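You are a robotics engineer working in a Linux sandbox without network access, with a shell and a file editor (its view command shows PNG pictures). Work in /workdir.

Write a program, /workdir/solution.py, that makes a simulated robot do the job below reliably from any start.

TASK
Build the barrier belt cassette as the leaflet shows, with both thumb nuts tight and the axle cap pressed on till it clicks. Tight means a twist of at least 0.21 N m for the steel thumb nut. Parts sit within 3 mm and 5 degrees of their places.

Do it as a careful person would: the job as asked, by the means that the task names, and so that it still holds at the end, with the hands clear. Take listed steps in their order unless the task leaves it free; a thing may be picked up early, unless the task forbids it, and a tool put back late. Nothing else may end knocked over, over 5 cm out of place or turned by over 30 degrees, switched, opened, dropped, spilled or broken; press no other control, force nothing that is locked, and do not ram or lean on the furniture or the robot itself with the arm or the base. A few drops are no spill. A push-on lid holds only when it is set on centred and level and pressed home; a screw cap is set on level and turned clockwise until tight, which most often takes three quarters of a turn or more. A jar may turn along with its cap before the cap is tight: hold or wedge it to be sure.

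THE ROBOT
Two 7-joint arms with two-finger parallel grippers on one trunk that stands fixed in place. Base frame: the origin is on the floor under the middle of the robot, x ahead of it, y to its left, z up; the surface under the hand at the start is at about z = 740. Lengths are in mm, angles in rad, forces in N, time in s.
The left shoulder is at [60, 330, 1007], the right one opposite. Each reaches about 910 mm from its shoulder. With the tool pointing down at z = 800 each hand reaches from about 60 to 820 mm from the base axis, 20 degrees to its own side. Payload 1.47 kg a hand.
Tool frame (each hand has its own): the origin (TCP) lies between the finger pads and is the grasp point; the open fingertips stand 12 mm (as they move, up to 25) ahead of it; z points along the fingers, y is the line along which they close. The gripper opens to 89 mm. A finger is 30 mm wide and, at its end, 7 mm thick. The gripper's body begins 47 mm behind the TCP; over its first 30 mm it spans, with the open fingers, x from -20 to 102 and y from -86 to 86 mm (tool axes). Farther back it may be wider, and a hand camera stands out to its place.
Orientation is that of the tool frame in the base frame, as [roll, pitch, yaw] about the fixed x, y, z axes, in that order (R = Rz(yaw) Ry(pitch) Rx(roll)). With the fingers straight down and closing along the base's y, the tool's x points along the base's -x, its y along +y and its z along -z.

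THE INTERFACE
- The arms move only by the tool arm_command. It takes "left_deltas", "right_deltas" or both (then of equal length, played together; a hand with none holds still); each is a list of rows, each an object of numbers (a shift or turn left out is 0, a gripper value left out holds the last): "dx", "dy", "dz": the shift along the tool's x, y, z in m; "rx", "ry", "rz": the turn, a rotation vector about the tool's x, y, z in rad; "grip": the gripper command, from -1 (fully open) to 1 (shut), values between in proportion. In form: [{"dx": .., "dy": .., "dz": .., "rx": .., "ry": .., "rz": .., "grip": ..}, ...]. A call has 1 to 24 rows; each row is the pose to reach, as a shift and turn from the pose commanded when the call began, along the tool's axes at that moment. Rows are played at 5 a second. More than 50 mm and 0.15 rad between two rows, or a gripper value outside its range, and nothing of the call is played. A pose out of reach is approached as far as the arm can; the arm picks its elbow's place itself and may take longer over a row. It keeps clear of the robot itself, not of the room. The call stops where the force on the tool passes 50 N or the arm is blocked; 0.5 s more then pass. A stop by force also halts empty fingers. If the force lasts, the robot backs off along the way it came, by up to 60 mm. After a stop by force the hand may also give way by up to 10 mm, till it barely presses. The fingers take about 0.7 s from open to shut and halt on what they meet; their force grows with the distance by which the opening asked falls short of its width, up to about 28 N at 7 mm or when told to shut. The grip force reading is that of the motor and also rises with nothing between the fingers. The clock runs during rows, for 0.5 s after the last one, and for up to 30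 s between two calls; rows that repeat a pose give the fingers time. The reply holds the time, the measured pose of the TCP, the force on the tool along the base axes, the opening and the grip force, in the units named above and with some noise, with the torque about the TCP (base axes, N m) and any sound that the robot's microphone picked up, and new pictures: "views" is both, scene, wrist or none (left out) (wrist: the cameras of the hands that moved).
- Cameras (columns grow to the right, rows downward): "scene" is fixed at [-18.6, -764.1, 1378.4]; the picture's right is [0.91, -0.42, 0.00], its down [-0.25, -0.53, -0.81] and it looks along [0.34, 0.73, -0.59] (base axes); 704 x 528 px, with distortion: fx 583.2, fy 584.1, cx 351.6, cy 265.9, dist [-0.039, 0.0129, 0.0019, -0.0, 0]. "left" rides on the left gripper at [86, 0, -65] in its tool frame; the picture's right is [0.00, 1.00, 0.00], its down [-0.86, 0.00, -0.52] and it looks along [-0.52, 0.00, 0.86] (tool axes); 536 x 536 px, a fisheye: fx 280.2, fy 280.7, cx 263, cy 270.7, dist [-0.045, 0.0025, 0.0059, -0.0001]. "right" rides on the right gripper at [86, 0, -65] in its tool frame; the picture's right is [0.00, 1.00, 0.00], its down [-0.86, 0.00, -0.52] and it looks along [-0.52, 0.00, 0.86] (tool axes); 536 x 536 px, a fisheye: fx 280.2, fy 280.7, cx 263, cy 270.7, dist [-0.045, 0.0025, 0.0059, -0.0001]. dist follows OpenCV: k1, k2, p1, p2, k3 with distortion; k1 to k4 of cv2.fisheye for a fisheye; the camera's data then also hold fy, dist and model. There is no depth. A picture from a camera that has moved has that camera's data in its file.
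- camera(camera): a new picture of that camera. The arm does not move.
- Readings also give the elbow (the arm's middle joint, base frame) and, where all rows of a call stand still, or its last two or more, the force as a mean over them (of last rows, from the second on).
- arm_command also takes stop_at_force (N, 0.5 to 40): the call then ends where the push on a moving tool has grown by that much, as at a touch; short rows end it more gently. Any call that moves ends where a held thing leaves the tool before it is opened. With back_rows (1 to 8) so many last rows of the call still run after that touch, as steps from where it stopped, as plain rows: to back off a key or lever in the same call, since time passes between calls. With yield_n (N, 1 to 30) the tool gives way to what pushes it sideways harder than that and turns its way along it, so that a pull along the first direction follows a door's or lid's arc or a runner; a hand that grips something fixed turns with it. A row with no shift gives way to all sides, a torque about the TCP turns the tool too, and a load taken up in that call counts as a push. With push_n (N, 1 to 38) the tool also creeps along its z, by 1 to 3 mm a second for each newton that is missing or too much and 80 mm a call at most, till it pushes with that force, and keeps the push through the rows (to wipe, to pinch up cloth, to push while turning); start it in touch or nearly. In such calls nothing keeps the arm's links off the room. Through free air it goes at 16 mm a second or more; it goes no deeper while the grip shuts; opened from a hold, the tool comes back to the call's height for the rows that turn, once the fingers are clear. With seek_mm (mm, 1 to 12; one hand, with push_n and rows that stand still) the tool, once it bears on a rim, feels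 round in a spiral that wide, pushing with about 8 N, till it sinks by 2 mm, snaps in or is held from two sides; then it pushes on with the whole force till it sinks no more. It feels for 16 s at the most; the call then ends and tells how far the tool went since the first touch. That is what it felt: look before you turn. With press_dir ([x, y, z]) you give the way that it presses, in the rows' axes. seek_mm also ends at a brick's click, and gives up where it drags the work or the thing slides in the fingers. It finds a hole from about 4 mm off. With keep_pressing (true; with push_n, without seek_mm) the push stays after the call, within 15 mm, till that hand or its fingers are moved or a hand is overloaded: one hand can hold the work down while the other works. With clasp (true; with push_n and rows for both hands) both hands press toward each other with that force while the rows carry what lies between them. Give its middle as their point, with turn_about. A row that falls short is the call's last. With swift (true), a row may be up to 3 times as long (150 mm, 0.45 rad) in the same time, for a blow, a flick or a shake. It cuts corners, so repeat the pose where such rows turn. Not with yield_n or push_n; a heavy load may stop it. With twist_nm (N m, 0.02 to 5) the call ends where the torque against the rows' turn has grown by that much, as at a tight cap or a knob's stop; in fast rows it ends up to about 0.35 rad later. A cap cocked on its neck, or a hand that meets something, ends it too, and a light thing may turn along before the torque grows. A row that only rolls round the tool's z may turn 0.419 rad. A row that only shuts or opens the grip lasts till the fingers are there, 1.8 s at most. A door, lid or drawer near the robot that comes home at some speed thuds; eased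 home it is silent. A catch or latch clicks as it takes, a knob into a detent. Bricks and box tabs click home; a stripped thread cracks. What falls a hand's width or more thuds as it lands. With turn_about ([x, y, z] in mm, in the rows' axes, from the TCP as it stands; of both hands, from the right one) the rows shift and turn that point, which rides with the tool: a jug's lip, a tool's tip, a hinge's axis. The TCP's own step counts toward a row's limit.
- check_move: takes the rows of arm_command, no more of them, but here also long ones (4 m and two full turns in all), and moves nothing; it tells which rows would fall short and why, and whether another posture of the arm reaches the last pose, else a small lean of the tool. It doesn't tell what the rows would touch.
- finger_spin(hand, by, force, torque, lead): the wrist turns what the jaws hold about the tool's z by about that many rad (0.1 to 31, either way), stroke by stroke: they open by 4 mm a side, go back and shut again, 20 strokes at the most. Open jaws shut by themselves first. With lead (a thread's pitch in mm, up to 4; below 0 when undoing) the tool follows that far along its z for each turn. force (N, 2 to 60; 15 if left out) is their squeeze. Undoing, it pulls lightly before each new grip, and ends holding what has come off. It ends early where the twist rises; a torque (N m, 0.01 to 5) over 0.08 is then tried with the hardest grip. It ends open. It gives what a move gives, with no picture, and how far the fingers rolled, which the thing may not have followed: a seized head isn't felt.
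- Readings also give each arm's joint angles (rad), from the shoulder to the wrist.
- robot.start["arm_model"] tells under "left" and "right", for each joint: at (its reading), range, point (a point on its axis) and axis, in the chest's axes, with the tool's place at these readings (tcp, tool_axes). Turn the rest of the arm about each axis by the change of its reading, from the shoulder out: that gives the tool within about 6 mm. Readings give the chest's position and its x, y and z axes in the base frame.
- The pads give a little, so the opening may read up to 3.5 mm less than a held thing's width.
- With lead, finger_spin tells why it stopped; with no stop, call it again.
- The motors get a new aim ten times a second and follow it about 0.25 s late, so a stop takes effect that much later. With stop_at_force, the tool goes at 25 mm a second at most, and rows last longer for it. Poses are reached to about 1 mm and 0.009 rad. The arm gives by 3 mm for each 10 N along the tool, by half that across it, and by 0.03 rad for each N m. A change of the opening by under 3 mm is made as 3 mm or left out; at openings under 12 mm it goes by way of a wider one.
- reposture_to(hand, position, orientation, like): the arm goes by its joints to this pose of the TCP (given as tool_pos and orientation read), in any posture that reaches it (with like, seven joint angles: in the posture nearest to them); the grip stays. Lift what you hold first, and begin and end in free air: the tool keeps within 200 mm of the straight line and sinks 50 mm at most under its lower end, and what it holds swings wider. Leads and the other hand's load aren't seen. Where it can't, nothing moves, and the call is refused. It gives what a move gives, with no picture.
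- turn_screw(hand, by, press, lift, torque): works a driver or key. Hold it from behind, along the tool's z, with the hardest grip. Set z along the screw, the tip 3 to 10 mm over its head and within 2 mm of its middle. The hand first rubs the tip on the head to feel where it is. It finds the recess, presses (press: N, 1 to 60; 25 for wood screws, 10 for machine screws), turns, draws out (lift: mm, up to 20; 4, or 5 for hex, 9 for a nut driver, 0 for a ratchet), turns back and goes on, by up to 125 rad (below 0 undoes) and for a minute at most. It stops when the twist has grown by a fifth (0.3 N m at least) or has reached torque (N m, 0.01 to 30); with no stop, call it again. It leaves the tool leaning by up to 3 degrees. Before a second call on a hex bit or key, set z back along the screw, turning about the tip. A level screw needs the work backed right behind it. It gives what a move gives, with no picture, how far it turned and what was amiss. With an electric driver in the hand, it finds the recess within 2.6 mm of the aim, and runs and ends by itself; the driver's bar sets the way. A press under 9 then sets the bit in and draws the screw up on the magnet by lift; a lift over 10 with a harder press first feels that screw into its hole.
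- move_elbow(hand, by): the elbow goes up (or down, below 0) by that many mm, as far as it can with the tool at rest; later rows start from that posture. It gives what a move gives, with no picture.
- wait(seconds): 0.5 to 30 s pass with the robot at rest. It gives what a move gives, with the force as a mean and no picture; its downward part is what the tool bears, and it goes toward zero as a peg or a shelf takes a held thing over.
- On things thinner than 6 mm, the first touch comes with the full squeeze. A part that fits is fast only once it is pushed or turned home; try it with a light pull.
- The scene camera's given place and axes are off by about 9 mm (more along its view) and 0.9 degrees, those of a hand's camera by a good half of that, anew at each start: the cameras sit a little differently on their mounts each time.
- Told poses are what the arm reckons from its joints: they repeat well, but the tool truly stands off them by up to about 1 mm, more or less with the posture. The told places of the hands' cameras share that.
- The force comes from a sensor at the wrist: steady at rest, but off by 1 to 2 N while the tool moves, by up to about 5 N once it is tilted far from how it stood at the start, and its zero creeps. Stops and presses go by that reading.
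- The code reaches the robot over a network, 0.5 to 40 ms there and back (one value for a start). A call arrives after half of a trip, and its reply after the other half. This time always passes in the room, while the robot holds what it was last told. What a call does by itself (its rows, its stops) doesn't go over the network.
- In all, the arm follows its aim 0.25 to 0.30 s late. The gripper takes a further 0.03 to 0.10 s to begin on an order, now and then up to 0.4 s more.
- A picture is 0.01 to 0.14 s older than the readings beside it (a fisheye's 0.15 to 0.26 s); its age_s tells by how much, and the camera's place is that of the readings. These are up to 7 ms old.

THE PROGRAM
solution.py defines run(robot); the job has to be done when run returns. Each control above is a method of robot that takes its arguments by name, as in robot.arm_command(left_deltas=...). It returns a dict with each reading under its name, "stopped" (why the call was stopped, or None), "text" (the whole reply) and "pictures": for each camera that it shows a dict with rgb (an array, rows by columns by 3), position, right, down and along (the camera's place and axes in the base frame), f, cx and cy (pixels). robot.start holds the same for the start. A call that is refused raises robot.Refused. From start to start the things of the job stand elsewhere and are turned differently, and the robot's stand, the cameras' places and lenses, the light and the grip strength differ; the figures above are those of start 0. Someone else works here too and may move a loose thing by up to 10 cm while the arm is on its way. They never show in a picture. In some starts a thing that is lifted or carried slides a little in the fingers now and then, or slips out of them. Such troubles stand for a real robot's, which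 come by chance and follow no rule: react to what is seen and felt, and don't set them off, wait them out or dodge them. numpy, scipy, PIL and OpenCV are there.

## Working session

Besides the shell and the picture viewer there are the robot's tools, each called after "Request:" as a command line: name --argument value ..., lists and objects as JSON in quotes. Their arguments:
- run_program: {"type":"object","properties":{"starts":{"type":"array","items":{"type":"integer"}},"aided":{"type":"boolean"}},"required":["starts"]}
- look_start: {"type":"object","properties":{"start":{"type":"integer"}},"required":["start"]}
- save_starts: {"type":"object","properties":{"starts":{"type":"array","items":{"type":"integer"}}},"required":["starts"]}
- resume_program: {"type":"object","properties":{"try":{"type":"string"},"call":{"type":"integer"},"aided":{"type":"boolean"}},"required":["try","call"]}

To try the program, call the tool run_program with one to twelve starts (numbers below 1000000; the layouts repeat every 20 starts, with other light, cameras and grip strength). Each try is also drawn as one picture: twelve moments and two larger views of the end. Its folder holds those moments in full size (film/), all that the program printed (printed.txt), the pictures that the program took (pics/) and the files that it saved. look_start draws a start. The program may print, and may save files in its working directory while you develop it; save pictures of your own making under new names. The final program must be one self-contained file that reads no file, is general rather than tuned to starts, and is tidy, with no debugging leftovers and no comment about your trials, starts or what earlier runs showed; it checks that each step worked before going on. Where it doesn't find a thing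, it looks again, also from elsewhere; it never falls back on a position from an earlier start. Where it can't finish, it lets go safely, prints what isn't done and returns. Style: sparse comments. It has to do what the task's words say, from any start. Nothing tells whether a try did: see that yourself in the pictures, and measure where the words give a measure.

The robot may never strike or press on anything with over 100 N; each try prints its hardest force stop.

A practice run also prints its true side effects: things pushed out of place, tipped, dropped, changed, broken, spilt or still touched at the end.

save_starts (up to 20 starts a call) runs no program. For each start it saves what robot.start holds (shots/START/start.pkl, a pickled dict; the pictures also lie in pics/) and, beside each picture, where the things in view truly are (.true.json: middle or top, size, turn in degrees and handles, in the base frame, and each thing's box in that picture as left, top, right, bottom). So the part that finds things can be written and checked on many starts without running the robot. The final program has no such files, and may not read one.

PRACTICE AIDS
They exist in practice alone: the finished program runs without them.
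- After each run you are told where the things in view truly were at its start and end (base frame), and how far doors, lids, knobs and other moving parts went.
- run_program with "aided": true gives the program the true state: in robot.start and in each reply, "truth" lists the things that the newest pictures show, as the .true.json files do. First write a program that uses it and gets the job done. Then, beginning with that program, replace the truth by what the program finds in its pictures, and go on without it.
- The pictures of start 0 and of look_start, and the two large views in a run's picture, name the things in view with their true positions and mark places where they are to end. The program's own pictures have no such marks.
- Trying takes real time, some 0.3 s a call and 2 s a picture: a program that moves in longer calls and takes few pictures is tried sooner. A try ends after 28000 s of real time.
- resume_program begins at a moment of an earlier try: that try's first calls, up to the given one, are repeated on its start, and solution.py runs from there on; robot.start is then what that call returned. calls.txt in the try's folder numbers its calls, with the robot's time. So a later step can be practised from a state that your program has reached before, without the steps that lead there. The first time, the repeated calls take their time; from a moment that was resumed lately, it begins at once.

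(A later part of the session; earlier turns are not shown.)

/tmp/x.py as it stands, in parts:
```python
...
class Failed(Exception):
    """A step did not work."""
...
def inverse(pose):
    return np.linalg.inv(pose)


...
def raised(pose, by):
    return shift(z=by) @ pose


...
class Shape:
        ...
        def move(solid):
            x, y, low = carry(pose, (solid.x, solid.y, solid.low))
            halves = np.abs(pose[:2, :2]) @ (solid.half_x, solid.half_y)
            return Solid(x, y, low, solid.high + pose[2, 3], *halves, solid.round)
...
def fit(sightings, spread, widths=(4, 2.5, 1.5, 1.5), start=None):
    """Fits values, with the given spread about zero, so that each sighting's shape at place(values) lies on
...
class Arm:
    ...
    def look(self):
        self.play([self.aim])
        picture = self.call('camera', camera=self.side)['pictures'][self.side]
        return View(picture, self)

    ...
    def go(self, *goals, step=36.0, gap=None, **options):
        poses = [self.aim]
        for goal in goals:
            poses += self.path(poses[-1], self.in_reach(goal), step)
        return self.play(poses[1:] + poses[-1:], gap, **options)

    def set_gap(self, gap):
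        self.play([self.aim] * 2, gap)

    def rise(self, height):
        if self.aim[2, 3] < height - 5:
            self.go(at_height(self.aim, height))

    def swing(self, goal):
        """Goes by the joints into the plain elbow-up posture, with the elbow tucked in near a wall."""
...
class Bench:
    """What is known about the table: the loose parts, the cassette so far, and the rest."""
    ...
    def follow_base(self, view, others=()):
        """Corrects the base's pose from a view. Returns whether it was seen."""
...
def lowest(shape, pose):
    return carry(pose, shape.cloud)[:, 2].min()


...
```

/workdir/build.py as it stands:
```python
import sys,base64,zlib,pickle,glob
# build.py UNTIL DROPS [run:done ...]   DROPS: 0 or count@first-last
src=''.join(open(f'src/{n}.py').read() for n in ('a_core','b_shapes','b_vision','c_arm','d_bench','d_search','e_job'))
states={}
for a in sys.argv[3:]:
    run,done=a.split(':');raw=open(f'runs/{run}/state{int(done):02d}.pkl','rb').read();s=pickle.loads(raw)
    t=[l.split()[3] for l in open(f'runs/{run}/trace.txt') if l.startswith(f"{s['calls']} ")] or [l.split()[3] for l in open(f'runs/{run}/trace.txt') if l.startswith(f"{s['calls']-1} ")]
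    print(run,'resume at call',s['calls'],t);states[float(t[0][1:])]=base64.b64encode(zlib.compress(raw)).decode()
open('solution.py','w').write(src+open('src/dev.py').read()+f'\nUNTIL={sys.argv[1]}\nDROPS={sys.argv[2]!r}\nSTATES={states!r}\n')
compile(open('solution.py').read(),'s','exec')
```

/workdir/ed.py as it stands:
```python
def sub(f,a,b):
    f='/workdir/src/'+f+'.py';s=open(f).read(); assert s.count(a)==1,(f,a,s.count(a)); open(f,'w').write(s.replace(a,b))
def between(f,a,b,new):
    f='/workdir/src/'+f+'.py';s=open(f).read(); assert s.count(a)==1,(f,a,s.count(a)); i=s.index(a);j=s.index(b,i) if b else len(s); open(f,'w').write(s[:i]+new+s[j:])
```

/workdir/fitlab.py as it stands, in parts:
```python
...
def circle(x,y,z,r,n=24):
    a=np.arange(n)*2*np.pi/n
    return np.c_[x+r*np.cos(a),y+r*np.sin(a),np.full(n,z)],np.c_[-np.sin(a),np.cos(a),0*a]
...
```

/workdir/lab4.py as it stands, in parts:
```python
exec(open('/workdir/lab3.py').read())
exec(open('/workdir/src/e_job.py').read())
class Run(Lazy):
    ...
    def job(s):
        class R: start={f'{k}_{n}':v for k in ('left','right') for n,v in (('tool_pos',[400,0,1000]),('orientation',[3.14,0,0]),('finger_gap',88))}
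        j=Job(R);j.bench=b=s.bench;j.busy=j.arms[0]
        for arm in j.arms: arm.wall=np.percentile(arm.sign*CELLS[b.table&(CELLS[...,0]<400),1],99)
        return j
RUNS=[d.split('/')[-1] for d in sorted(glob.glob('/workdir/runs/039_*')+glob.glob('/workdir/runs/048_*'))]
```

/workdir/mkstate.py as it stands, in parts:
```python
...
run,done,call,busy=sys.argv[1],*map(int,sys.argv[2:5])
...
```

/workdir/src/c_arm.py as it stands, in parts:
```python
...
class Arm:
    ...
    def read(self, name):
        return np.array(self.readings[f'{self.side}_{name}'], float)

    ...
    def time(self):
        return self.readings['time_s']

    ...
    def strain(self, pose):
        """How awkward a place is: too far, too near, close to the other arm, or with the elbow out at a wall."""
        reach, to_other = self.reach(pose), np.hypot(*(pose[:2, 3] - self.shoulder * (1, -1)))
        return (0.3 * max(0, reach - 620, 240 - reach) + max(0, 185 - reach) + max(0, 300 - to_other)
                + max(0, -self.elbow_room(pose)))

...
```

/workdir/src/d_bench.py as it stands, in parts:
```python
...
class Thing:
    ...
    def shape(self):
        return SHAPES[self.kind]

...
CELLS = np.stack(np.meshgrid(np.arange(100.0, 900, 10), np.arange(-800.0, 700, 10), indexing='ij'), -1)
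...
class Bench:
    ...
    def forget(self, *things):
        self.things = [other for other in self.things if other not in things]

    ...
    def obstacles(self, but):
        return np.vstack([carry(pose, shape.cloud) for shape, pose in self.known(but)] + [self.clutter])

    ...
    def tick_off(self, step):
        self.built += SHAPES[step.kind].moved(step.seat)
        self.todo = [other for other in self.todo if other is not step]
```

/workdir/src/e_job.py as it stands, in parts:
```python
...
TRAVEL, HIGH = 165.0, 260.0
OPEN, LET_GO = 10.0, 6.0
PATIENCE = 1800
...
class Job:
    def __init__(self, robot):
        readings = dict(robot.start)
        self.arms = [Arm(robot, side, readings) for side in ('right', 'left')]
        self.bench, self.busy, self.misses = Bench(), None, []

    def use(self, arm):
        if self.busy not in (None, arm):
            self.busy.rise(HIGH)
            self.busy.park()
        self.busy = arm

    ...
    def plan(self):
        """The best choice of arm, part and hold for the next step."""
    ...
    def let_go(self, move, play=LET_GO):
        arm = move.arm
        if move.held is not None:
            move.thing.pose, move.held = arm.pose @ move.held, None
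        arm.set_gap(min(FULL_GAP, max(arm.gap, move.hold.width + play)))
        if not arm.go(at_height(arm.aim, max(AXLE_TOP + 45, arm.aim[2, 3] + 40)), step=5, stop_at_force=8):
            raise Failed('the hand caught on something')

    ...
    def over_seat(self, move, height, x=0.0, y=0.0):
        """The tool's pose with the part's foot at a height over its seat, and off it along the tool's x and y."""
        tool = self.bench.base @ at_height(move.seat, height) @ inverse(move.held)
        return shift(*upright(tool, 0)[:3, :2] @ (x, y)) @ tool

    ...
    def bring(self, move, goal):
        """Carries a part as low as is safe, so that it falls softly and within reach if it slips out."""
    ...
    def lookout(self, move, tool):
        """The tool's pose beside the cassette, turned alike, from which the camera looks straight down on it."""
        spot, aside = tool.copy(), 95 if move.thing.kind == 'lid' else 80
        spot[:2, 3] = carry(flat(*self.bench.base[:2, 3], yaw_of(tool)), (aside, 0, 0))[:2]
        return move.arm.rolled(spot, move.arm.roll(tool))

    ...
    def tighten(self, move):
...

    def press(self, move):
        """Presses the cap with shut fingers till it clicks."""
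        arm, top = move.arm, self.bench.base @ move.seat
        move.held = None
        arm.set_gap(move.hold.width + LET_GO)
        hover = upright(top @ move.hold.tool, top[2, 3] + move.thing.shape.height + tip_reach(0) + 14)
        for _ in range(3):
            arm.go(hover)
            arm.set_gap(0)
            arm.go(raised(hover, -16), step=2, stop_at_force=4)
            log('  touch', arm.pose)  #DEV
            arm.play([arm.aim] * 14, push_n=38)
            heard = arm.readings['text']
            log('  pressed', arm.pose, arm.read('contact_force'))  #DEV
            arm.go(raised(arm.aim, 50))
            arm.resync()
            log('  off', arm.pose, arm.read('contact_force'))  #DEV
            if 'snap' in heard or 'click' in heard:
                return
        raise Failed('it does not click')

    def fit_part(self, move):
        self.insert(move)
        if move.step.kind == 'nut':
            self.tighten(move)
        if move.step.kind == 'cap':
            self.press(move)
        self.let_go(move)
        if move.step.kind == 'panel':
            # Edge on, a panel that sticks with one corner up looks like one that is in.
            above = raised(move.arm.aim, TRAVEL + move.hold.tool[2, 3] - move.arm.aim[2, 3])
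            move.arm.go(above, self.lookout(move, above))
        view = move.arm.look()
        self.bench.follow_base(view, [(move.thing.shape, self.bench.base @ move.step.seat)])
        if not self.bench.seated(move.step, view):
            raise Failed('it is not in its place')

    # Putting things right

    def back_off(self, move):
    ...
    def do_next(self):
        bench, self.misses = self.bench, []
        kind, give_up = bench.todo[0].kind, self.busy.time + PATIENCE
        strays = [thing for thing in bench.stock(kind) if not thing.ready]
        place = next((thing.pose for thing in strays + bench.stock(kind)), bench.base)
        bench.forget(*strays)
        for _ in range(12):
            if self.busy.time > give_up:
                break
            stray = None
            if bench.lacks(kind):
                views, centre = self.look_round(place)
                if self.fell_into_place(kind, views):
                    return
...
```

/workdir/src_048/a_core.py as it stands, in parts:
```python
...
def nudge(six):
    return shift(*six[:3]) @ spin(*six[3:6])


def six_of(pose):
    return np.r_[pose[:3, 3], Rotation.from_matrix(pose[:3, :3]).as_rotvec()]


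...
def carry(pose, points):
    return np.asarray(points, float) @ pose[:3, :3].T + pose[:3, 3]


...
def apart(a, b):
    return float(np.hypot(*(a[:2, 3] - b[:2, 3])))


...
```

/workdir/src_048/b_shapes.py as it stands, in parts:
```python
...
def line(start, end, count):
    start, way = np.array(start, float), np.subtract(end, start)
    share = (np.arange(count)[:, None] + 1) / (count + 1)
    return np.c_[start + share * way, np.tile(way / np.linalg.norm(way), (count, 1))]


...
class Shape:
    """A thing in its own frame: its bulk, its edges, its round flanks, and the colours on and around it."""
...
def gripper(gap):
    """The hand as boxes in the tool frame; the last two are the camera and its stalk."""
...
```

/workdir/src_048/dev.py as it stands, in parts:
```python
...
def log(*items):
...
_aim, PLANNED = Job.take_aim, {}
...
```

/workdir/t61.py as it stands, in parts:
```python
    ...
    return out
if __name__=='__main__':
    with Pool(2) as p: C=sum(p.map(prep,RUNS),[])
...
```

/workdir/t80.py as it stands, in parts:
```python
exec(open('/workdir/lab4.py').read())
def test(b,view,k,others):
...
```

```bash
cd /workdir && cat ed.py && cat > p.py <<'EOF'
from ed import *
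sub('src/e_job.py', '''    def press(self, move):
''', '''    def retighten(self, move):
        """Goes back to the first nut, which comes loose if the lid settles under the second."""
        arm, bench = move.arm, self.bench
        move.held = inverse(move.hold.tool)
        self.use(arm)
        for _ in range(2):
            arm.rise(TRAVEL + 45)
            arm.swing(self.over_seat(move, TRAVEL + 45))
            arm.set_gap(move.hold.width + OPEN)
            bench.follow_base(arm.look())
            tool = self.over_seat(move, move.seat[2, 3] + 1)
            if arm.go(raised(tool, 25), step=10, stop_at_force=6) and arm.go(tool, step=4, stop_at_force=5):
                self.tighten(move)
                return self.let_go(move)
        arm.rise(TRAVEL + 45)
        print('The first nut could not be tried again.')

    def press(self, move):
''')
sub('src/e_job.py', "self.bench, self.busy, self.misses = Bench(), None, []", "self.bench, self.busy, self.misses, self.nuts = Bench(), None, [], []")
sub('src/e_job.py', '''            raise Failed('it is not in its place')
''', '''            raise Failed('it is not in its place')
        if move.step.kind == 'nut':
            self.nuts.append(move)
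''')
sub('src/e_job.py', '''        kind, give_up = bench.todo[0].kind, self.busy.time + PATIENCE
''', '''        kind, give_up = bench.todo[0].kind, self.busy.time + PATIENCE
        if kind == 'cap':
            self.retighten(self.nuts[0])
''')
EOF
python3 p.py; python3 final.py /tmp/x.py; awk 'length>120' /tmp/x.py; cat lab4.py; cat mkstate.py
```

```text
def sub(f,a,b):
    f='/workdir/src/'+f+'.py';s=open(f).read(); assert s.count(a)==1,(f,a,s.count(a)); open(f,'w').write(s.replace(a,b))
def between(f,a,b,new):
    f='/workdir/src/'+f+'.py';s=open(f).read(); assert s.count(a)==1,(f,a,s.count(a)); i=s.index(a);j=s.index(b,i) if b else len(s); open(f,'w').write(s[:i]+new+s[j:])
2010 lines; over 120: 2 max 122 False
            fits = [fit(sightings, spread, start=(x, 0, z, 0, 0, turn)) for x, z, turn in product(shifts, slides, twists)]
            lifted = arm.go(raised(arm.aim, TRAVEL - lowest(move.thing.shape, move.thing.pose)), step=5, stop_at_force=15)
exec(open('/workdir/lab3.py').read())
exec(open('/workdir/src/e_job.py').read())
class Run(Lazy):
    def __init__(s,run):
        s.d=f'/workdir/runs/{run}';s.name=run;c=pickle.load(open(s.d+'/cal.pkl','rb'));s.arms={k:FakeArm(k) for k in ('left','right')}
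        for k,a in s.arms.items(): a.mount,a.gain=c['mounts'][k]
        s.files={int(os.path.basename(f).split('_')[0]):f for f in glob.glob(s.d+'/pics/*.png')};s.files.pop(0);s.nums=sorted(s.files);s.cache={}
        b=s.bench=Bench();b.base=c['base'];b.things=[Thing(*t) for t in c['things']];b.clutter=c['clutter'];b.table=c['table'];b.stands=stands_under(b.things)
        s.pos={n:np.subtract(json.load(open(s.files[n][:-4]+'.json'))['position'],(0,0,740)) for n in s.nums}
    def at(s,n,gap):
        s.arms[s.files[n][:-4].split('_')[-1]].gap=gap;s.cache.pop(n,None);return s[n]
    def job(s):
        class R: start={f'{k}_{n}':v for k in ('left','right') for n,v in (('tool_pos',[400,0,1000]),('orientation',[3.14,0,0]),('finger_gap',88))}
        j=Job(R);j.bench=b=s.bench;j.busy=j.arms[0]
        for arm in j.arms: arm.wall=np.percentile(arm.sign*CELLS[b.table&(CELLS[...,0]<400),1],99)
        return j
RUNS=[d.split('/')[-1] for d in sorted(glob.glob('/workdir/runs/039_*')+glob.glob('/workdir/runs/048_*'))]
# mkstate.py RUN done call busy(0 right,1 left) [x,y of things to drop ...]
import sys
exec(open('/workdir/lab3.py').read())
run,done,call,busy=sys.argv[1],*map(int,sys.argv[2:5])
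V=Lazy(run);V.upto(done);b=V.bench
for a in sys.argv[5:]: b.things=[t for t in b.things if np.hypot(*(t.pose[:2,3]-eval(a)))>15]
arms=[V.arms['right'],V.arms['left']];ms=[]
for a,sign in zip(arms,(-1,1)):
    wall=np.percentile(sign*CELLS[b.table&(CELLS[...,0]<400),1],99);aside=380
    while aside<530 and ranges(b.clutter,(400,(aside+25)*sign)).min()>90: aside+=25
    ms.append((a.mount,aside,wall));print(aside,wall)
s=dict(calls=call,mounts=ms,gains=[a.gain for a in arms],busy=busy,base=b.base,done=done,left=list(range(done,19)),things=[(t.kind,t.pose,t.merit) for t in b.things],clutter=b.clutter.astype(np.int16),table=b.table,stands=[([tuple(x) for x in sh.solids],p) for sh,p in b.stands])
pickle.dump(s,open(f'runs/{run}/state{done:02d}.pkl','wb'));print([(t.kind,t.pose[:2,3].round()) for t in b.things])
t=[l.split()[1] for l in open(f'runs/{run}/calls.txt') if l.split()[0]==str(call)][0];open(f'runs/{run}/trace.txt','a').write(f'{call} x x t{t}\n')Traceback (most recent call last):
  File "/workdir/p.py", line 2, in <module>
    sub('src/e_job.py', '''    def press(self, move):
    ~~~^^^^^^^^^^^^^^^^^^^^^^^^^^^^^^^^^^^^^^^^^^^^^^
    ''', '''    def retighten(self, move):
    ^^^^^^^^^^^^^^^^^^^^^^^^^^^^^^^^^^^^^^
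    ...<16 lines>...
        def press(self, move):
        ^^^^^^^^^^^^^^^^^^^^^^
    ''')
    ^^^^
  File "/workdir/ed.py", line 2, in sub
    f='/workdir/src/'+f+'.py';s=open(f).read(); assert s.count(a)==1,(f,a,s.count(a)); open(f,'w').write(s.replace(a,b))
                                ~~~~^^^
FileNotFoundError: [Errno 2] No such file or directory: '/workdir/src/src/e_job.py.py'
```

```bash
cd /workdir && cat > p.py <<'EOF'
from ed import *
sub('e_job', '''    def press(self, move):
''', '''    def retighten(self, move):
        """Goes back to the first nut, which comes loose if the lid settles under the second."""
        arm, bench = move.arm, self.bench
        move.held = inverse(move.hold.tool)
        self.use(arm)
        for _ in range(2):
            arm.rise(TRAVEL + 45)
            arm.swing(self.over_seat(move, TRAVEL + 20))
            arm.set_gap(move.hold.width + OPEN)
            bench.follow_base(arm.look())
            tool = self.over_seat(move, move.seat[2, 3] + 1)
            if arm.go(raised(tool, 25), step=10, stop_at_force=6) and arm.go(tool, step=4, stop_at_force=5):
                self.tighten(move)
                return self.let_go(move)
        arm.rise(TRAVEL + 45)
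        print('The first nut could not be tried again.')

    def press(self, move):
''')
sub('e_job', "self.bench, self.busy, self.misses = Bench(), None, []", "self.bench, self.busy, self.misses, self.nuts = Bench(), None, [], []")
sub('e_job', '''            raise Failed('it is not in its place')
''', '''            raise Failed('it is not in its place')
        if move.step.kind == 'nut':
            self.nuts.append(move)
''')
sub('e_job', '''        kind, give_up = bench.todo[0].kind, self.busy.time + PATIENCE
''', '''        kind, give_up = bench.todo[0].kind, self.busy.time + PATIENCE
        if kind == 'cap':
            self.retighten(self.nuts[0])
''')
sub('e_job', '''            lifted = arm.go(raised(arm.aim, TRAVEL - lowest(move.thing.shape, move.thing.pose)), step=5, stop_at_force=15)
''', '''            rise = TRAVEL - lowest(move.thing.shape, move.thing.pose)
            lifted = arm.go(raised(arm.aim, rise), step=5, stop_at_force=15)
''')
sub('d_bench', '''            fits = [fit(sightings, spread, start=(x, 0, z, 0, 0, turn)) for x, z, turn in product(shifts, slides, twists)]
''', '''            starts = [(x, 0, z, 0, 0, turn) for x, z, turn in product(shifts, slides, twists)]
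            fits = [fit(sightings, spread, start=start) for start in starts]
''')
EOF
python3 p.py; python3 final.py /tmp/x.py; diff <(cat src_048/{a_core,b_shapes,b_vision,c_arm,d_bench,d_search,e_job}.py) <(cat src/{a_core,b_shapes,b_vision,c_arm,d_bench,d_search,e_job}.py) | grep -c '^[<>]'; cat lab3.py; grep -n "def gripper" -A28 src/b_shapes.py; grep -n "def ramp" -A4 src/*.py
```

```text
2033 lines; over 120: 0 max 120 False
140
# views of a final-build run: V=final_views('030_start109') -> dict picture number -> View (lazy), with calibration and bench
exec(open('/workdir/lab.py').read())
class Lazy:
    def __init__(s,run):
        s.d=f'/workdir/runs/{run}';s.arms={k:FakeArm(k) for k in ('left','right')}
        for a in s.arms.values(): a.gain=None
        s.files={int(os.path.basename(f).split('_')[0]):f for f in glob.glob(s.d+'/pics/*.png')};s.files.pop(0);s.nums=sorted(s.files);s.cache={}
        b=s.bench=Bench();allv=[];close=[]
        for nums,k in ((s.nums[:8],4),(s.nums[8:15],3)):
            vs=[s[n] for n in nums]
            if b.base is None:
                b.base=max([candidates(v,b.built,shift(440,-50),250,np.arange(72)*TURN/72,3,1)[0] for v in vs[:k]],key=lambda f:f[1])[0]
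            b.base,sup=calibrate(vs[k:],vs[:k],b.built,b.base);allv+=vs[:k];close+=vs[k:]
        b.register(allv);b.map_clutter(allv+close)
    def __getitem__(s,n):
        if n not in s.cache:
            f=s.files[n];p=json.load(open(f[:-4]+'.json'));p['rgb']=cv2.imread(f)[...,::-1]
            a=s.arms[f[:-4].split('_')[-1]];t=shift(*np.subtract(p['position'],(0,0,740)));t[:3,:3]=Rotation.from_matrix(np.array([p['right'],p['down'],p['along']]).T).as_matrix()
            a.pose=t@inverse(NOM);s.cache[n]=View(p,a)
        return s.cache[n]
    def four(s,n): i=s.nums.index(n);return [s[m] for m in s.nums[i:i+4]]
    def upto(s,k):
        b=s.bench;b.built=built(k);b.todo=STEPS[k:];b.things=[t for t in b.things if t.kind in {st.kind for st in b.todo}]
def log(*a): pass
120:def gripper(gap):
121-    """The hand as boxes in the tool frame; the last two are the camera and its stalk."""
122-    tip, half = tip_reach(gap), gap / 2
123-    boxes = [block(24, 50.5, -47, -62, x=4), block(26, 50.5, -62, -80, x=3), block(29, 50.5, -80, -100, x=2),
124-             block(38, 50, -100, -260), block(12, 14, -82, -120, x=-42)]
125-    for side in (-1, 1):
126-        boxes += [block(15, 3.5, tip, tip - 42, y=side * (half + 3.5)),
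127-                  block(8, 3, tip - 7, tip - 42, y=side * (half + 10)),
128-                  block(14, 8, tip - 42, tip - 54, y=side * (half + 11)),
129-                  block(7, 10, tip - 46, tip - 60, y=side * (half + 24)),
130-                  block(7, 19, tip - 60, tip - 96, y=side * (min(half, 34) + 33))]
131-    return boxes + [block(17, 14, -60, -100, x=88), block(22, 6, -85, -125, x=52)]
132-
133-
134-def hand_corners(gap):
135-    return np.array([corner for x, y, low, high, half_x, half_y, _ in gripper(gap)
136-                     for corner in product((x - half_x, x + half_x), (y - half_y, y + half_y), (low, high))])
137-
138-
139-def depth_in(solids, points):
140-    """How deep each point lies in the solids; below zero, how far it is from them."""
141-    depth = np.full(len(points), -50.0)
142-    for x, y, low, high, half_x, half_y, is_round in solids:
143-        out = np.abs(points - (x, y, (low + high) / 2))
144-        if is_round:
145-            out[:, :2] = np.hypot(out[:, 0], out[:, 1])[:, None] * (1, 0)
146-        out -= half_x, half_y, (high - low) / 2
147-        depth = np.maximum(depth, -np.linalg.norm(out.clip(0), axis=1) - out.max(1).clip(None, 0))
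148-    return depth
src/b_vision.py:9:def ramp(value, zero, one):
src/b_vision.py-10-    return np.clip((value - zero) / (one - zero), 0, 1)
src/b_vision.py-11-
src/b_vision.py-12-
src/b_vision.py-13-def sample(image, pixels):
```

```bash
cd /workdir && cat > t81.py <<'EOF'
import sys,time
exec(open('/workdir/lab4.py').read())
import matplotlib; matplotlib.use('Agg'); import matplotlib.pyplot as plt
def sim(name,ax=None,az=None):
    R=Run(name);j=R.job();b=j.bench;rec=[]
    def play(self,poses,gap=None,**o):
        rec.extend(poses);self.aim=poses[-1];return True
    Arm.play=play
    out=[]
    while b.todo:
        m=j.plan();arm=m.arm;j.busy=arm
        arm.readings[f'{arm.side}_finger_gap']=m.hold.width
        arm.aim=raised(m.tool,30);m.held=inverse(m.hold.tool);rec.clear();rec.append(arm.aim)
        t=time.process_time()
        j.bring(m,j.lookout(m,j.over_seat(m,TRAVEL)));n1=len(rec)
        j.bring(m,j.over_seat(m,TRAVEL));t=time.process_time()-t
        obs=b.obstacles(m.thing);tree=cKDTree(obs)
        hand=Shape(gripper(m.hold.width),[]).cloud;part=carry(m.held,m.thing.shape.cloud)
        dense=[]
        for p,q in zip(rec,rec[1:]):
            s=six_of(inverse(p)@q)
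            assert np.linalg.norm(s[:3])<50 and np.linalg.norm(s[3:])<0.15,(s)
            dense+=[p@nudge(s*k) for k in (0,.33,.66)]
        start=rec[0]
        far=[p for p in dense if apart(p,start)>3]
        ch=min(tree.query(carry(p,hand))[0].min() for p in far);cp=min(tree.query(carry(p,part))[0].min() for p in far)
        P=np.array([(p@m.held)[:3,3] for p in rec]);seg=np.hypot(*np.diff(P[:,:2],axis=0).T)
        roll=np.degrees([arm.roll(p) for p in rec]);strain=max(arm.strain(p) for p in rec);s0=max(arm.strain(rec[0]),arm.strain(rec[-1]))
        out.append((m.step.kind,arm.side[0],len(rec),seg.sum(),np.hypot(*(P[-1]-P[0])[:2]),(seg*P[1:,2]).sum()/seg.sum(),ch,cp,roll.min(),roll.max(),strain,s0,t))
        if ax is not None:
            ax.scatter(-P[:,1],P[:,0],c=P[:,2],vmin=30,vmax=170,s=8,cmap='jet',zorder=3);ax.plot(-P[:,1],P[:,0],'k-',lw=.3)
            if len(out)==1:
                ax.plot(-obs[:,1],obs[:,0],'.',ms=.5,color='gray');ax.plot(-CELLS[b.table][:,1],CELLS[b.table][:,0],',',color='c');ax.set_aspect('equal');ax.set_title(name);ax.set_xlim(-600,700);ax.set_ylim(100,800)
        b.forget(m.thing);b.tick_off(m.step)
    return out
if __name__=='__main__':
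    names=[r for r in RUNS if any(r.endswith(a) for a in sys.argv[1:])]
    fig,axs=plt.subplots((len(names)+1)//2,2,figsize=(18,5*((len(names)+1)//2)))
    for n,ax in zip(names,axs.ravel()):
        print(n)
        for o in sim(n,ax): print('  %-6s %s rows %3d len %4.0f direct %4.0f meanz %3.0f hand %3.0f part %3.0f roll %3.0f-%3.0f strain %3.0f (%3.0f) cpu %.1f'%o)
    plt.tight_layout();plt.savefig('v/bring.png',dpi=70)
EOF
timeout 550 python3 t81.py 313 316 318 319
```

```text
Traceback (most recent call last):
  File "/workdir/t81.py", line 3, in <module>
    import matplotlib; matplotlib.use('Agg'); import matplotlib.pyplot as plt
    ^^^^^^^^^^^^^^^^^
ModuleNotFoundError: No module named 'matplotlib'
```

```bash
cd /workdir && python3 - <<'EOF'
s=open('t81.py').read()
s=s.replace("import matplotlib; matplotlib.use('Agg'); import matplotlib.pyplot as plt\n","px=lambda p:(int((600-p[1])*.7),int((800-p[0])*.7))\n")
a=s.index("            ax.scatter");b=s.index("        b.forget")
s=s[:a]+'''            if len(out)==1:
                for c in CELLS[b.table]: cv2.circle(ax,px(c),1,(220,220,120),-1)
                for c in obs[::3]: cv2.circle(ax,px(c),0,(90,90,90),-1)
                cv2.putText(ax,name,(5,20),0,.7,(0,0,0),2)
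            for p,q in zip(P,P[1:]):
                col=cv2.applyColorMap(np.uint8([[np.clip((q[2]-20)/150*255,0,255)]]),cv2.COLORMAP_JET)[0,0].tolist();cv2.line(ax,px(p),px(q),col,1,cv2.LINE_AA);cv2.circle(ax,px(q),2,col,-1)
'''+s[b:]
a=s.index("    fig,axs")
s=s[:a]+'''    axs=[np.full((490,910,3),255,np.uint8) for n in range(4)]
    for i,n in enumerate(names):
        print(n)
        for o in sim(n,axs[i%4]): print('  %-6s %s rows %3d len %4.0f direct %4.0f meanz %3.0f hand %3.0f part %3.0f roll %3.0f-%3.0f strain %3.0f (%3.0f) cpu %.1f'%o)
    cv2.imwrite('v/bring.png',np.vstack([np.hstack(axs[:2]),np.hstack(axs[2:])]))
'''
open('t81.py','w').write(s)
EOF
timeout 550 python3 t81.py 313 316 318 319
```

```text
048_start313
  pad    r rows  20 len  177 direct  149 meanz 129 hand  24 part  30 roll 234-291 strain   0 (  0) cpu 0.1
  pad    r rows  34 len  282 direct  133 meanz 138 hand  30 part  23 roll 112-241 strain   0 (  0) cpu 0.1
  bush   r rows  49 len  378 direct  194 meanz 131 hand  28 part  29 roll  83-278 strain   0 (  0) cpu 0.1
  drum   r rows  30 len  462 direct  250 meanz 119 hand  22 part  20 roll  62- 84 strain   0 (  0) cpu 0.1
  roller l rows  20 len  244 direct  211 meanz 108 hand  37 part  23 roll  72-147 strain   0 (  0) cpu 0.1
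  roller l rows  31 len  392 direct  256 meanz 111 hand  37 part  20 roll  62-163 strain   0 (  0) cpu 0.1
  spool  r rows  25 len  396 direct  215 meanz 110 hand  34 part  26 roll 122-174 strain   0 (  0) cpu 0.1
  bush   r rows  50 len  383 direct  164 meanz  84 hand  22 part  24 roll  69-279 strain   0 (  0) cpu 0.1
  pillar l rows  28 len  350 direct  337 meanz  88 hand  32 part  20 roll  72-217 strain   0 (  0) cpu 0.1
  pillar l rows  25 len  344 direct  322 meanz  86 hand  42 part  20 roll  65- 74 strain   0 (  0) cpu 0.1
  pillar l rows  23 len  388 direct  298 meanz  66 hand  34 part  20 roll  73-116 strain   0 (  0) cpu 0.1
  pillar l rows  51 len  423 direct  367 meanz  82 hand  28 part  20 roll  67-293 strain   0 (  0) cpu 0.1
  panel  r rows  34 len  552 direct  274 meanz 118 hand  32 part  20 roll 181-191 strain   0 (  0) cpu 0.1
  panel  r rows  39 len  684 direct  278 meanz 100 hand  51 part  20 roll  82-186 strain   0 (  0) cpu 0.1
  panel  r rows  29 len  507 direct  425 meanz  92 hand  76 part  20 roll 166-198 strain   0 (  0) cpu 0.1
  lid    l rows  24 len  331 direct  315 meanz 109 hand  38 part  20 roll  77-113 strain   0 (  0) cpu 0.1
  nut    l rows  15 len  105 direct   99 meanz 144 hand  23 part  20 roll  71-116 strain   0 (  0) cpu 0.1
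  nut    l rows  42 len  644 direct  520 meanz  91 hand  20 part  20 roll  67-218 strain  10 ( 10) cpu 0.1
  cap    r rows  42 len  442 direct  370 meanz  99 hand  24 part  27 roll  67-159 strain   0 (  0) cpu 0.1
048_start316
  pad    r rows  49 len  424 direct  368 meanz  81 hand  26 part  24 roll  86-260 strain   0 (  0) cpu 0.1
  pad    r rows  39 len  686 direct  348 meanz  78 hand  31 part  27 roll   9-112 strain   7 (  7) cpu 0.1
  bush   r rows  44 len  326 direct  154 meanz 121 hand  26 part  29 roll  60-240 strain   0 (  0) cpu 0.1
  drum   r rows  47 len  204 direct  196 meanz 121 hand  22 part  20 roll  68-270 strain   0 (  0) cpu 0.1
  roller l rows  51 len  408 direct  237 meanz 107 hand  27 part  20 roll  66-302 strain   0 (  0) cpu 0.1
  roller l rows  26 len  316 direct  198 meanz 113 hand  35 part  20 roll  75-135 strain   3 (  3) cpu 0.1
  spool  r rows  63 len  589 direct  409 meanz  68 hand  34 part  22 roll  73-300 strain   0 (  0) cpu 0.1
  bush   r rows  36 len  261 direct  239 meanz 135 hand  22 part  20 roll 118-225 strain  16 ( 16) cpu 0.1
  pillar l rows  51 len  458 direct  356 meanz  96 hand  30 part  20 roll  61-297 strain   2 (  2) cpu 0.1
  pillar l rows  29 len  449 direct  283 meanz  64 hand  41 part  20 roll  68-177 strain   0 (  0) cpu 0.1
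  pillar l rows  45 len  327 direct  310 meanz  85 hand  34 part  20 roll  70-274 strain  25 ( 25) cpu 0.1
  pillar l rows  33 len  362 direct  334 meanz  66 hand  43 part  20 roll  80-198 strain  32 ( 32) cpu 0.1
  panel  r rows  30 len  394 direct  182 meanz 131 hand  41 part  20 roll 129-158 strain   0 (  0) cpu 0.1
  panel  r rows  32 len  250 direct  230 meanz 134 hand  37 part  20 roll 176-230 strain   0 (  0) cpu 0.1
  panel  r rows  22 len  301 direct  127 meanz 131 hand  68 part  20 roll 141-167 strain   0 (  0) cpu 0.1
  lid    l rows  38 len  679 direct  486 meanz  90 hand  38 part  20 roll  66-222 strain   0 (  0) cpu 0.1
  nut    l rows  42 len  357 direct  306 meanz 101 hand  21 part  20 roll  74-274 strain   0 (  0) cpu 0.1
  nut    r rows  56 len  486 direct  202 meanz 139 hand  23 part  20 roll  69-270 strain   0 (  0) cpu 0.1
  cap    r rows  40 len  482 direct  154 meanz 134 hand  23 part  21 roll 111-270 strain   0 (  0) cpu 0.1
048_start318
  pad    r rows  21 len  266 direct  153 meanz 124 hand  34 part  33 roll  72- 80 strain   0 (  0) cpu 0.1
  pad    l rows  27 len  383 direct  196 meanz 117 hand  32 part  33 roll 271-281 strain   0 (  0) cpu 0.1
  bush   l rows  26 len  182 direct  177 meanz 124 hand  28 part  29 roll  74-197 strain   0 (  0) cpu 0.1
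  drum   r rows  19 len  241 direct  222 meanz 112 hand  21 part  29 roll  60-126 strain   0 (  0) cpu 0.1
  roller l rows  26 len  325 direct  316 meanz  86 hand  34 part  20 roll  66-104 strain   4 (  4) cpu 0.1
  roller l rows  60 len  515 direct  365 meanz  74 hand  28 part  20 roll  71-300 strain   7 (  7) cpu 0.1
  spool  r rows  37 len  608 direct  375 meanz  75 hand  27 part  29 roll  71-126 strain   0 (  0) cpu 0.1
  bush   r rows  40 len  372 direct  226 meanz 109 hand  20 part  29 roll  65-246 strain   0 (  0) cpu 0.1
  pillar l rows  32 len  316 direct  299 meanz  93 hand  27 part  20 roll  61-165 strain   0 (  0) cpu 0.1
  pillar l rows  55 len  610 direct  463 meanz  85 hand  35 part  20 roll  62-303 strain  13 ( 13) cpu 0.1
  pillar l rows  26 len  346 direct  334 meanz  69 hand  39 part  20 roll  71- 75 strain   0 (  0) cpu 0.1
  pillar l rows  38 len  466 direct  432 meanz  57 hand  29 part  20 roll 109-264 strain   0 (  0) cpu 0.1
  panel  r rows  33 len  509 direct  182 meanz 113 hand  35 part  22 roll 145-182 strain   0 (  0) cpu 0.1
  panel  r rows  29 len  257 direct  143 meanz 140 hand  37 part  20 roll 173-227 strain   0 (  0) cpu 0.1
  panel  r rows  29 len  477 direct  238 meanz 104 hand  66 part  20 roll 137-176 strain   0 (  0) cpu 0.1
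  lid    l rows  20 len  321 direct  302 meanz 111 hand  33 part  22 roll  87-122 strain   0 (  0) cpu 0.1
  nut    l rows  32 len  494 direct  412 meanz  70 hand  30 part  30 roll  67- 74 strain   0 (  0) cpu 0.1
  nut    l rows  43 len  611 direct  559 meanz  75 hand  24 part  21 roll  71-264 strain   0 (  0) cpu 0.1
  cap    l rows  24 len  248 direct  187 meanz 109 hand  20 part  21 roll  67-167 strain   0 (  0) cpu 0.1
048_start319
  pad    r rows  39 len  618 direct  447 meanz 127 hand  26 part  20 roll  73- 82 strain   0 (  0) cpu 0.1
  pad    r rows  24 len  135 direct  113 meanz 151 hand  30 part  23 roll 114-203 strain   0 (  0) cpu 0.1
  bush   r rows  39 len  365 direct  295 meanz 109 hand  23 part  24 roll  75-188 strain   0 (  0) cpu 0.1
  drum   r rows  19 len  229 direct  145 meanz 146 hand  30 part  28 roll  68- 69 strain   0 (  0) cpu 0.1
  roller l rows  22 len  228 direct  203 meanz 128 hand  39 part  20 roll  74-113 strain   0 (  0) cpu 0.1
  roller l rows  27 len  256 direct  173 meanz 132 hand  31 part  20 roll  68-130 strain   0 (  0) cpu 0.1
  spool  r rows  28 len  325 direct  123 meanz 138 hand  31 part  21 roll  69-128 strain   0 (  0) cpu 0.1
  bush   r rows  38 len  546 direct  359 meanz 132 hand  22 part  20 roll  71- 98 strain   0 (  0) cpu 0.1
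  pillar l rows  30 len  146 direct  144 meanz 117 hand  33 part  23 roll  67-177 strain   0 (  0) cpu 0.1
  pillar l rows  56 len  505 direct  302 meanz  89 hand  26 part  20 roll  69-298 strain   0 (  0) cpu 0.1
  pillar l rows  25 len  399 direct  250 meanz  64 hand  49 part  20 roll  74- 80 strain   0 (  0) cpu 0.1
  pillar l rows  48 len  301 direct  224 meanz  66 hand  27 part  20 roll  61-275 strain   0 (  0) cpu 0.1
  panel  r rows  31 len  384 direct  157 meanz 125 hand  34 part  20 roll 148-167 strain   0 (  0) cpu 0.1
  panel  r rows  32 len  456 direct  237 meanz 103 hand  40 part  20 roll 175-229 strain   0 (  0) cpu 0.1
  panel  r rows  31 len  442 direct  347 meanz 111 hand  73 part  20 roll 138-186 strain   0 (  0) cpu 0.1
  lid    l rows  31 len  394 direct  193 meanz 144 hand  32 part  20 roll 114-223 strain   0 (  0) cpu 0.1
  nut    l rows  26 len  377 direct  312 meanz  74 hand  32 part  41 roll  64- 80 strain   0 (  0) cpu 0.1
  nut    l rows  48 len  602 direct  467 meanz  80 hand  22 part  21 roll  75-275 strain   0 (  0) cpu 0.1
  cap    r rows  34 len  325 direct  137 meanz 152 hand  22 part  24 roll  68-200 strain   0 (  0) cpu 0.1
```

View /workdir/v/bring.png

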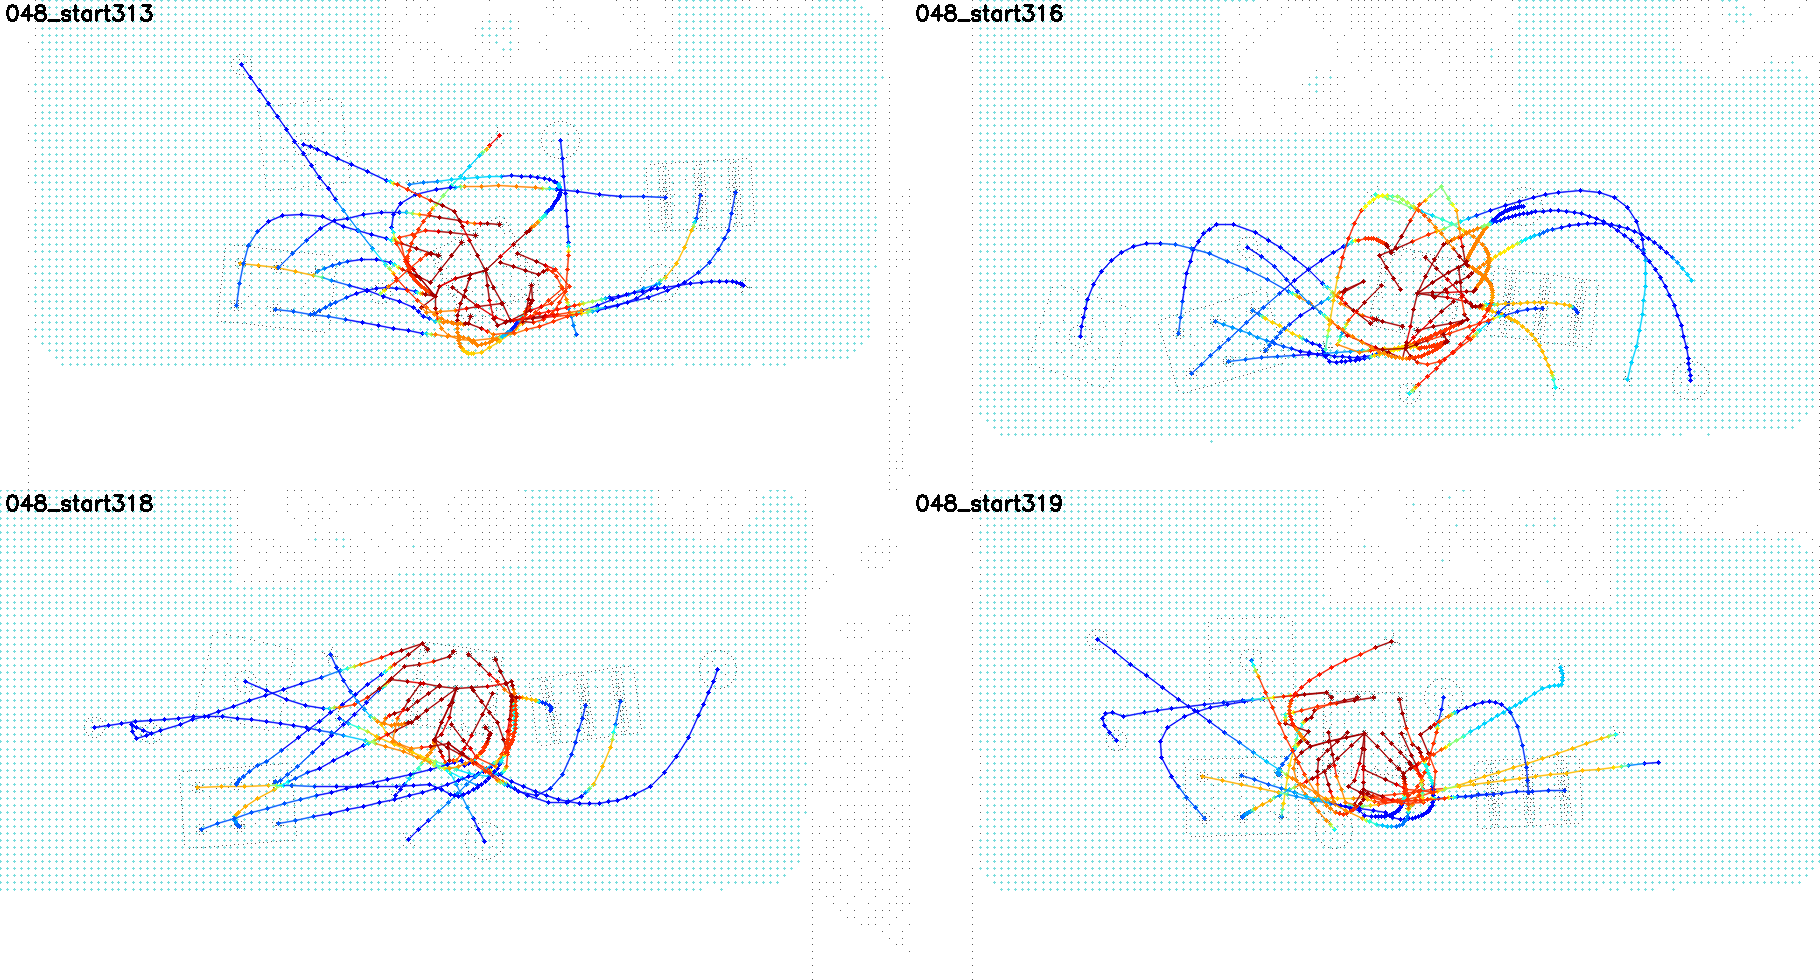

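```bash
cd /workdir && cat > p.py <<'EOF'
from ed import *
between('dev', "        goal = self.over_seat(move, TRAVEL)\n", "        log('  DROP'", '''        share, poses, aim = PLANNED.pop(done), [], arm.aim

        def fake(rows, gap=None, **options):
            poses.extend(rows)
            arm.aim = rows[-1]
            return True
        arm.play = fake
        self.bring(move, self.lookout(move, self.over_seat(move, TRAVEL)))
        self.bring(move, self.over_seat(move, TRAVEL))
        del arm.play
        arm.aim = aim
        arm.play(poses[:1 + int(max(0, share) * len(poses))])
''')
EOF
python3 p.py; python3 build.py 19 0
```

```text
(no output)
```

Request:
run_program --starts '[313,316,318,319]'

```text
start 313: the program ran to its end; ended at 1700 s after 799 calls; force stops 0; side effects: none; picture: runs/051_start313/film.png
truly, at the start (base frame, mm): cassette base middle [413.0, -92.0, 809.0], turned 117.0 degrees; nylon bush middle [608.0, -113.0, 747.0], turned 178.0 degrees; nylon bush middle [537.0, 16.0, 747.0], turned -150.0 degrees; spring drum middle [396.0, -342.0, 747.0], turned -41.0 degrees; red belt spool middle [600.0, -201.0, 765.0], turned -67.0 degrees; brake pad middle [322.0, -223.0, 747.0], turned -14.0 degrees; brake pad middle [388.0, -203.0, 747.0], turned 52.0 degrees; corner pillar middle [363.0, 263.0, 799.0], turned -95.0 degrees; corner pillar middle [358.0, 208.0, 799.0], turned -95.0 degrees; corner pillar middle [423.0, 257.0, 799.0], turned -95.0 degrees; corner pillar middle [417.0, 202.0, 799.0], turned -95.0 degrees; belt roller middle [352.0, 153.0, 796.0], turned -95.0 degrees; belt roller middle [412.0, 148.0, 796.0], turned -95.0 degrees; wall panel middle [518.0, -350.0, 798.0], turned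 4.0 degrees; wall panel middle [521.0, -400.0, 798.0], turned 4.0 degrees; wall panel middle [525.0, -450.0, 798.0], turned 4.0 degrees
truly, at the end (base frame, mm): cassette base middle [413.0, -92.0, 809.0], turned 117.0 degrees; corner pillar middle [393.0, -158.0, 799.0], turned 83.0 degrees; corner pillar middle [347.0, -71.0, 799.0], turned 10.0 degrees; corner pillar middle [479.0, -114.0, 799.0], turned -116.0 degrees; wall panel middle [366.0, -116.0, 798.0], turned -63.0 degrees; wall panel middle [438.0, -139.0, 798.0], turned 27.0 degrees; cassette lid middle [414.0, -92.0, 855.0], turned 27.0 degrees; steel thumb nut middle [434.0, -26.0, 859.0], turned 144.0 degrees; steel thumb nut middle [392.0, -158.0, 859.0], turned 129.0 degrees; axle cap middle [413.0, -92.0, 874.0], turned 91.0 degrees; panel stand middle [521.0, -400.0, 753.0], turned -86.0 degrees

start 316: the program ran to its end; ended at 2016 s after 969 calls; force stops 0; side effects: none; picture: runs/051_start316/film.png
truly, at the start (base frame, mm): cassette base middle [380.0, -125.0, 809.0], turned -103.0 degrees; nylon bush middle [247.0, -323.0, 747.0], turned 11.0 degrees; nylon bush middle [522.0, -65.0, 747.0], turned 20.0 degrees; spring drum middle [505.0, -276.0, 747.0], turned -70.0 degrees; red belt spool middle [256.0, -516.0, 765.0], turned 147.0 degrees; brake pad middle [259.0, -425.0, 747.0], turned 120.0 degrees; brake pad middle [400.0, -517.0, 747.0], turned 25.0 degrees; corner pillar middle [266.0, 198.0, 799.0], turned -72.0 degrees; corner pillar middle [283.0, 146.0, 799.0], turned -72.0 degrees; corner pillar middle [323.0, 217.0, 799.0], turned -72.0 degrees; corner pillar middle [340.0, 164.0, 799.0], turned -72.0 degrees; belt roller middle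 [299.0, 94.0, 796.0], turned -72.0 degrees; belt roller middle [356.0, 112.0, 796.0], turned -72.0 degrees; wall panel middle [367.0, -254.0, 798.0], turned -8.0 degrees; wall panel middle [360.0, -303.0, 798.0], turned -8.0 degrees; wall panel middle [354.0, -353.0, 798.0], turned -8.0 degrees
truly, at the end (base frame, mm): cassette base middle [380.0, -125.0, 809.0], turned -103.0 degrees; corner pillar middle [438.0, -88.0, 799.0], turned -112.0 degrees; corner pillar middle [320.0, -161.0, 799.0], turned 110.0 degrees; corner pillar middle [343.0, -66.0, 799.0], turned 104.0 degrees; corner pillar middle [416.0, -184.0, 799.0], turned 135.0 degrees; belt roller middle [332.0, -103.0, 796.0], turned -39.0 degrees; belt roller middle [328.0, -124.0, 796.0], turned 139.0 degrees; wall panel middle [392.0, -73.0, 798.0], turned -13.0 degrees; wall panel middle [368.0, -177.0, 798.0], turned -13.0 degrees; wall panel middle [431.0, -137.0, 798.0], turned 77.0 degrees; cassette lid middle [380.0, -126.0, 855.0], turned 167.0 degrees; steel thumb nut middle [397.0, -42.0, 748.0], turned -112.0 degrees; steel thumb nut middle [321.0, -162.0, 859.0], turned -126.0 degrees; axle cap middle [301.0, 7.0, 748.0], turned -6.0 degrees; pillar board middle [421.0, 43.0, 756.0], turned 127.0 degrees; leaflet middle [705.0, -56.0, 873.0], turned -88.0 degrees
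FAILED

start 318: the program ran to its end; ended at 1328 s after 580 calls; force stops 0; side effects: none; picture: runs/051_start318/film.png
truly, at the start (base frame, mm): cassette base middle [516.0, -51.0, 809.0], turned 82.0 degrees; nylon bush middle [301.0, 16.0, 747.0], turned -177.0 degrees; nylon bush middle [363.0, 36.0, 747.0], turned 118.0 degrees; spring drum middle [300.0, -92.0, 747.0], turned 76.0 degrees; red belt spool middle [544.0, -426.0, 765.0], turned 52.0 degrees; brake pad middle [473.0, 116.0, 747.0], turned -77.0 degrees; brake pad middle [378.0, -83.0, 747.0], turned 78.0 degrees; corner pillar middle [314.0, 313.0, 799.0], turned -85.0 degrees; corner pillar middle [318.0, 258.0, 799.0], turned -85.0 degrees; corner pillar middle [374.0, 318.0, 799.0], turned -85.0 degrees; corner pillar middle [378.0, 263.0, 799.0], turned -85.0 degrees; belt roller middle [323.0, 204.0, 796.0], turned -85.0 degrees; belt roller middle [382.0, 208.0, 796.0], turned -85.0 degrees; wall panel middle [485.0, -187.0, 798.0], turned 8.0 degrees; wall panel middle [492.0, -237.0, 798.0], turned 8.0 degrees; wall panel middle [499.0, -286.0, 798.0], turned 8.0 degrees
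truly, at the end (base frame, mm): cassette base middle [517.0, -51.0, 809.0], turned 82.0 degrees; corner pillar middle [475.0, 4.0, 799.0], turned -4.0 degrees; corner pillar middle [558.0, -107.0, 799.0], turned 117.0 degrees; corner pillar middle [462.0, -93.0, 799.0], turned 71.0 degrees; wall panel middle [464.0, -44.0, 798.0], turned 82.0 degrees; wall panel middle [509.0, -104.0, 798.0], turned -8.0 degrees; cassette lid middle [517.0, -52.0, 855.0], turned 82.0 degrees; steel thumb nut middle [461.0, -93.0, 859.0], turned 34.0 degrees; steel thumb nut middle [572.0, -10.0, 859.0], turned -141.0 degrees; axle cap middle [517.0, -51.0, 874.0], turned -60.0 degrees

start 319: the program ran to its end; ended at 1445 s after 640 calls; force stops 0; side effects: none; picture: runs/051_start319/film.png
truly, at the start (base frame, mm): cassette base middle [453.0, -49.0, 809.0], turned 89.0 degrees; nylon bush middle [451.0, -408.0, 747.0], turned 108.0 degrees; nylon bush middle [547.0, -329.0, 747.0], turned -165.0 degrees; spring drum middle [315.0, -5.0, 747.0], turned -15.0 degrees; red belt spool middle [504.0, -162.0, 765.0], turned 83.0 degrees; brake pad middle [346.0, -112.0, 747.0], turned -174.0 degrees; brake pad middle [412.0, -470.0, 747.0], turned -160.0 degrees; corner pillar middle [330.0, 181.0, 799.0], turned -88.0 degrees; corner pillar middle [332.0, 126.0, 799.0], turned -88.0 degrees; corner pillar middle [390.0, 182.0, 799.0], turned -88.0 degrees; corner pillar middle [392.0, 127.0, 799.0], turned -88.0 degrees; belt roller middle [333.0, 71.0, 796.0], turned -88.0 degrees; belt roller middle [393.0, 72.0, 796.0], turned -88.0 degrees; wall panel middle [366.0, -233.0, 798.0], turned 3.0 degrees; wall panel middle [369.0, -283.0,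 798.0], turned 3.0 degrees; wall panel middle [372.0, -333.0, 798.0], turned 3.0 degrees
truly, at the end (base frame, mm): cassette base middle [452.0, -49.0, 809.0], turned 88.0 degrees; red belt spool middle [453.0, -49.0, 805.0], turned 157.0 degrees; corner pillar middle [500.0, -100.0, 799.0], turned 119.0 degrees; corner pillar middle [406.0, 1.0, 799.0], turned -1.0 degrees; corner pillar middle [402.0, -96.0, 799.0], turned 105.0 degrees; wall panel middle [451.0, -102.0, 798.0], turned -2.0 degrees; wall panel middle [400.0, -47.0, 798.0], turned 88.0 degrees; cassette lid middle [452.0, -49.0, 855.0], turned -2.0 degrees; steel thumb nut middle [402.0, -96.0, 859.0], turned -10.0 degrees; steel thumb nut middle [503.0, -2.0, 859.0], turned 160.0 degrees; axle cap middle [452.0, -49.0, 874.0], turned -79.0 degrees
```

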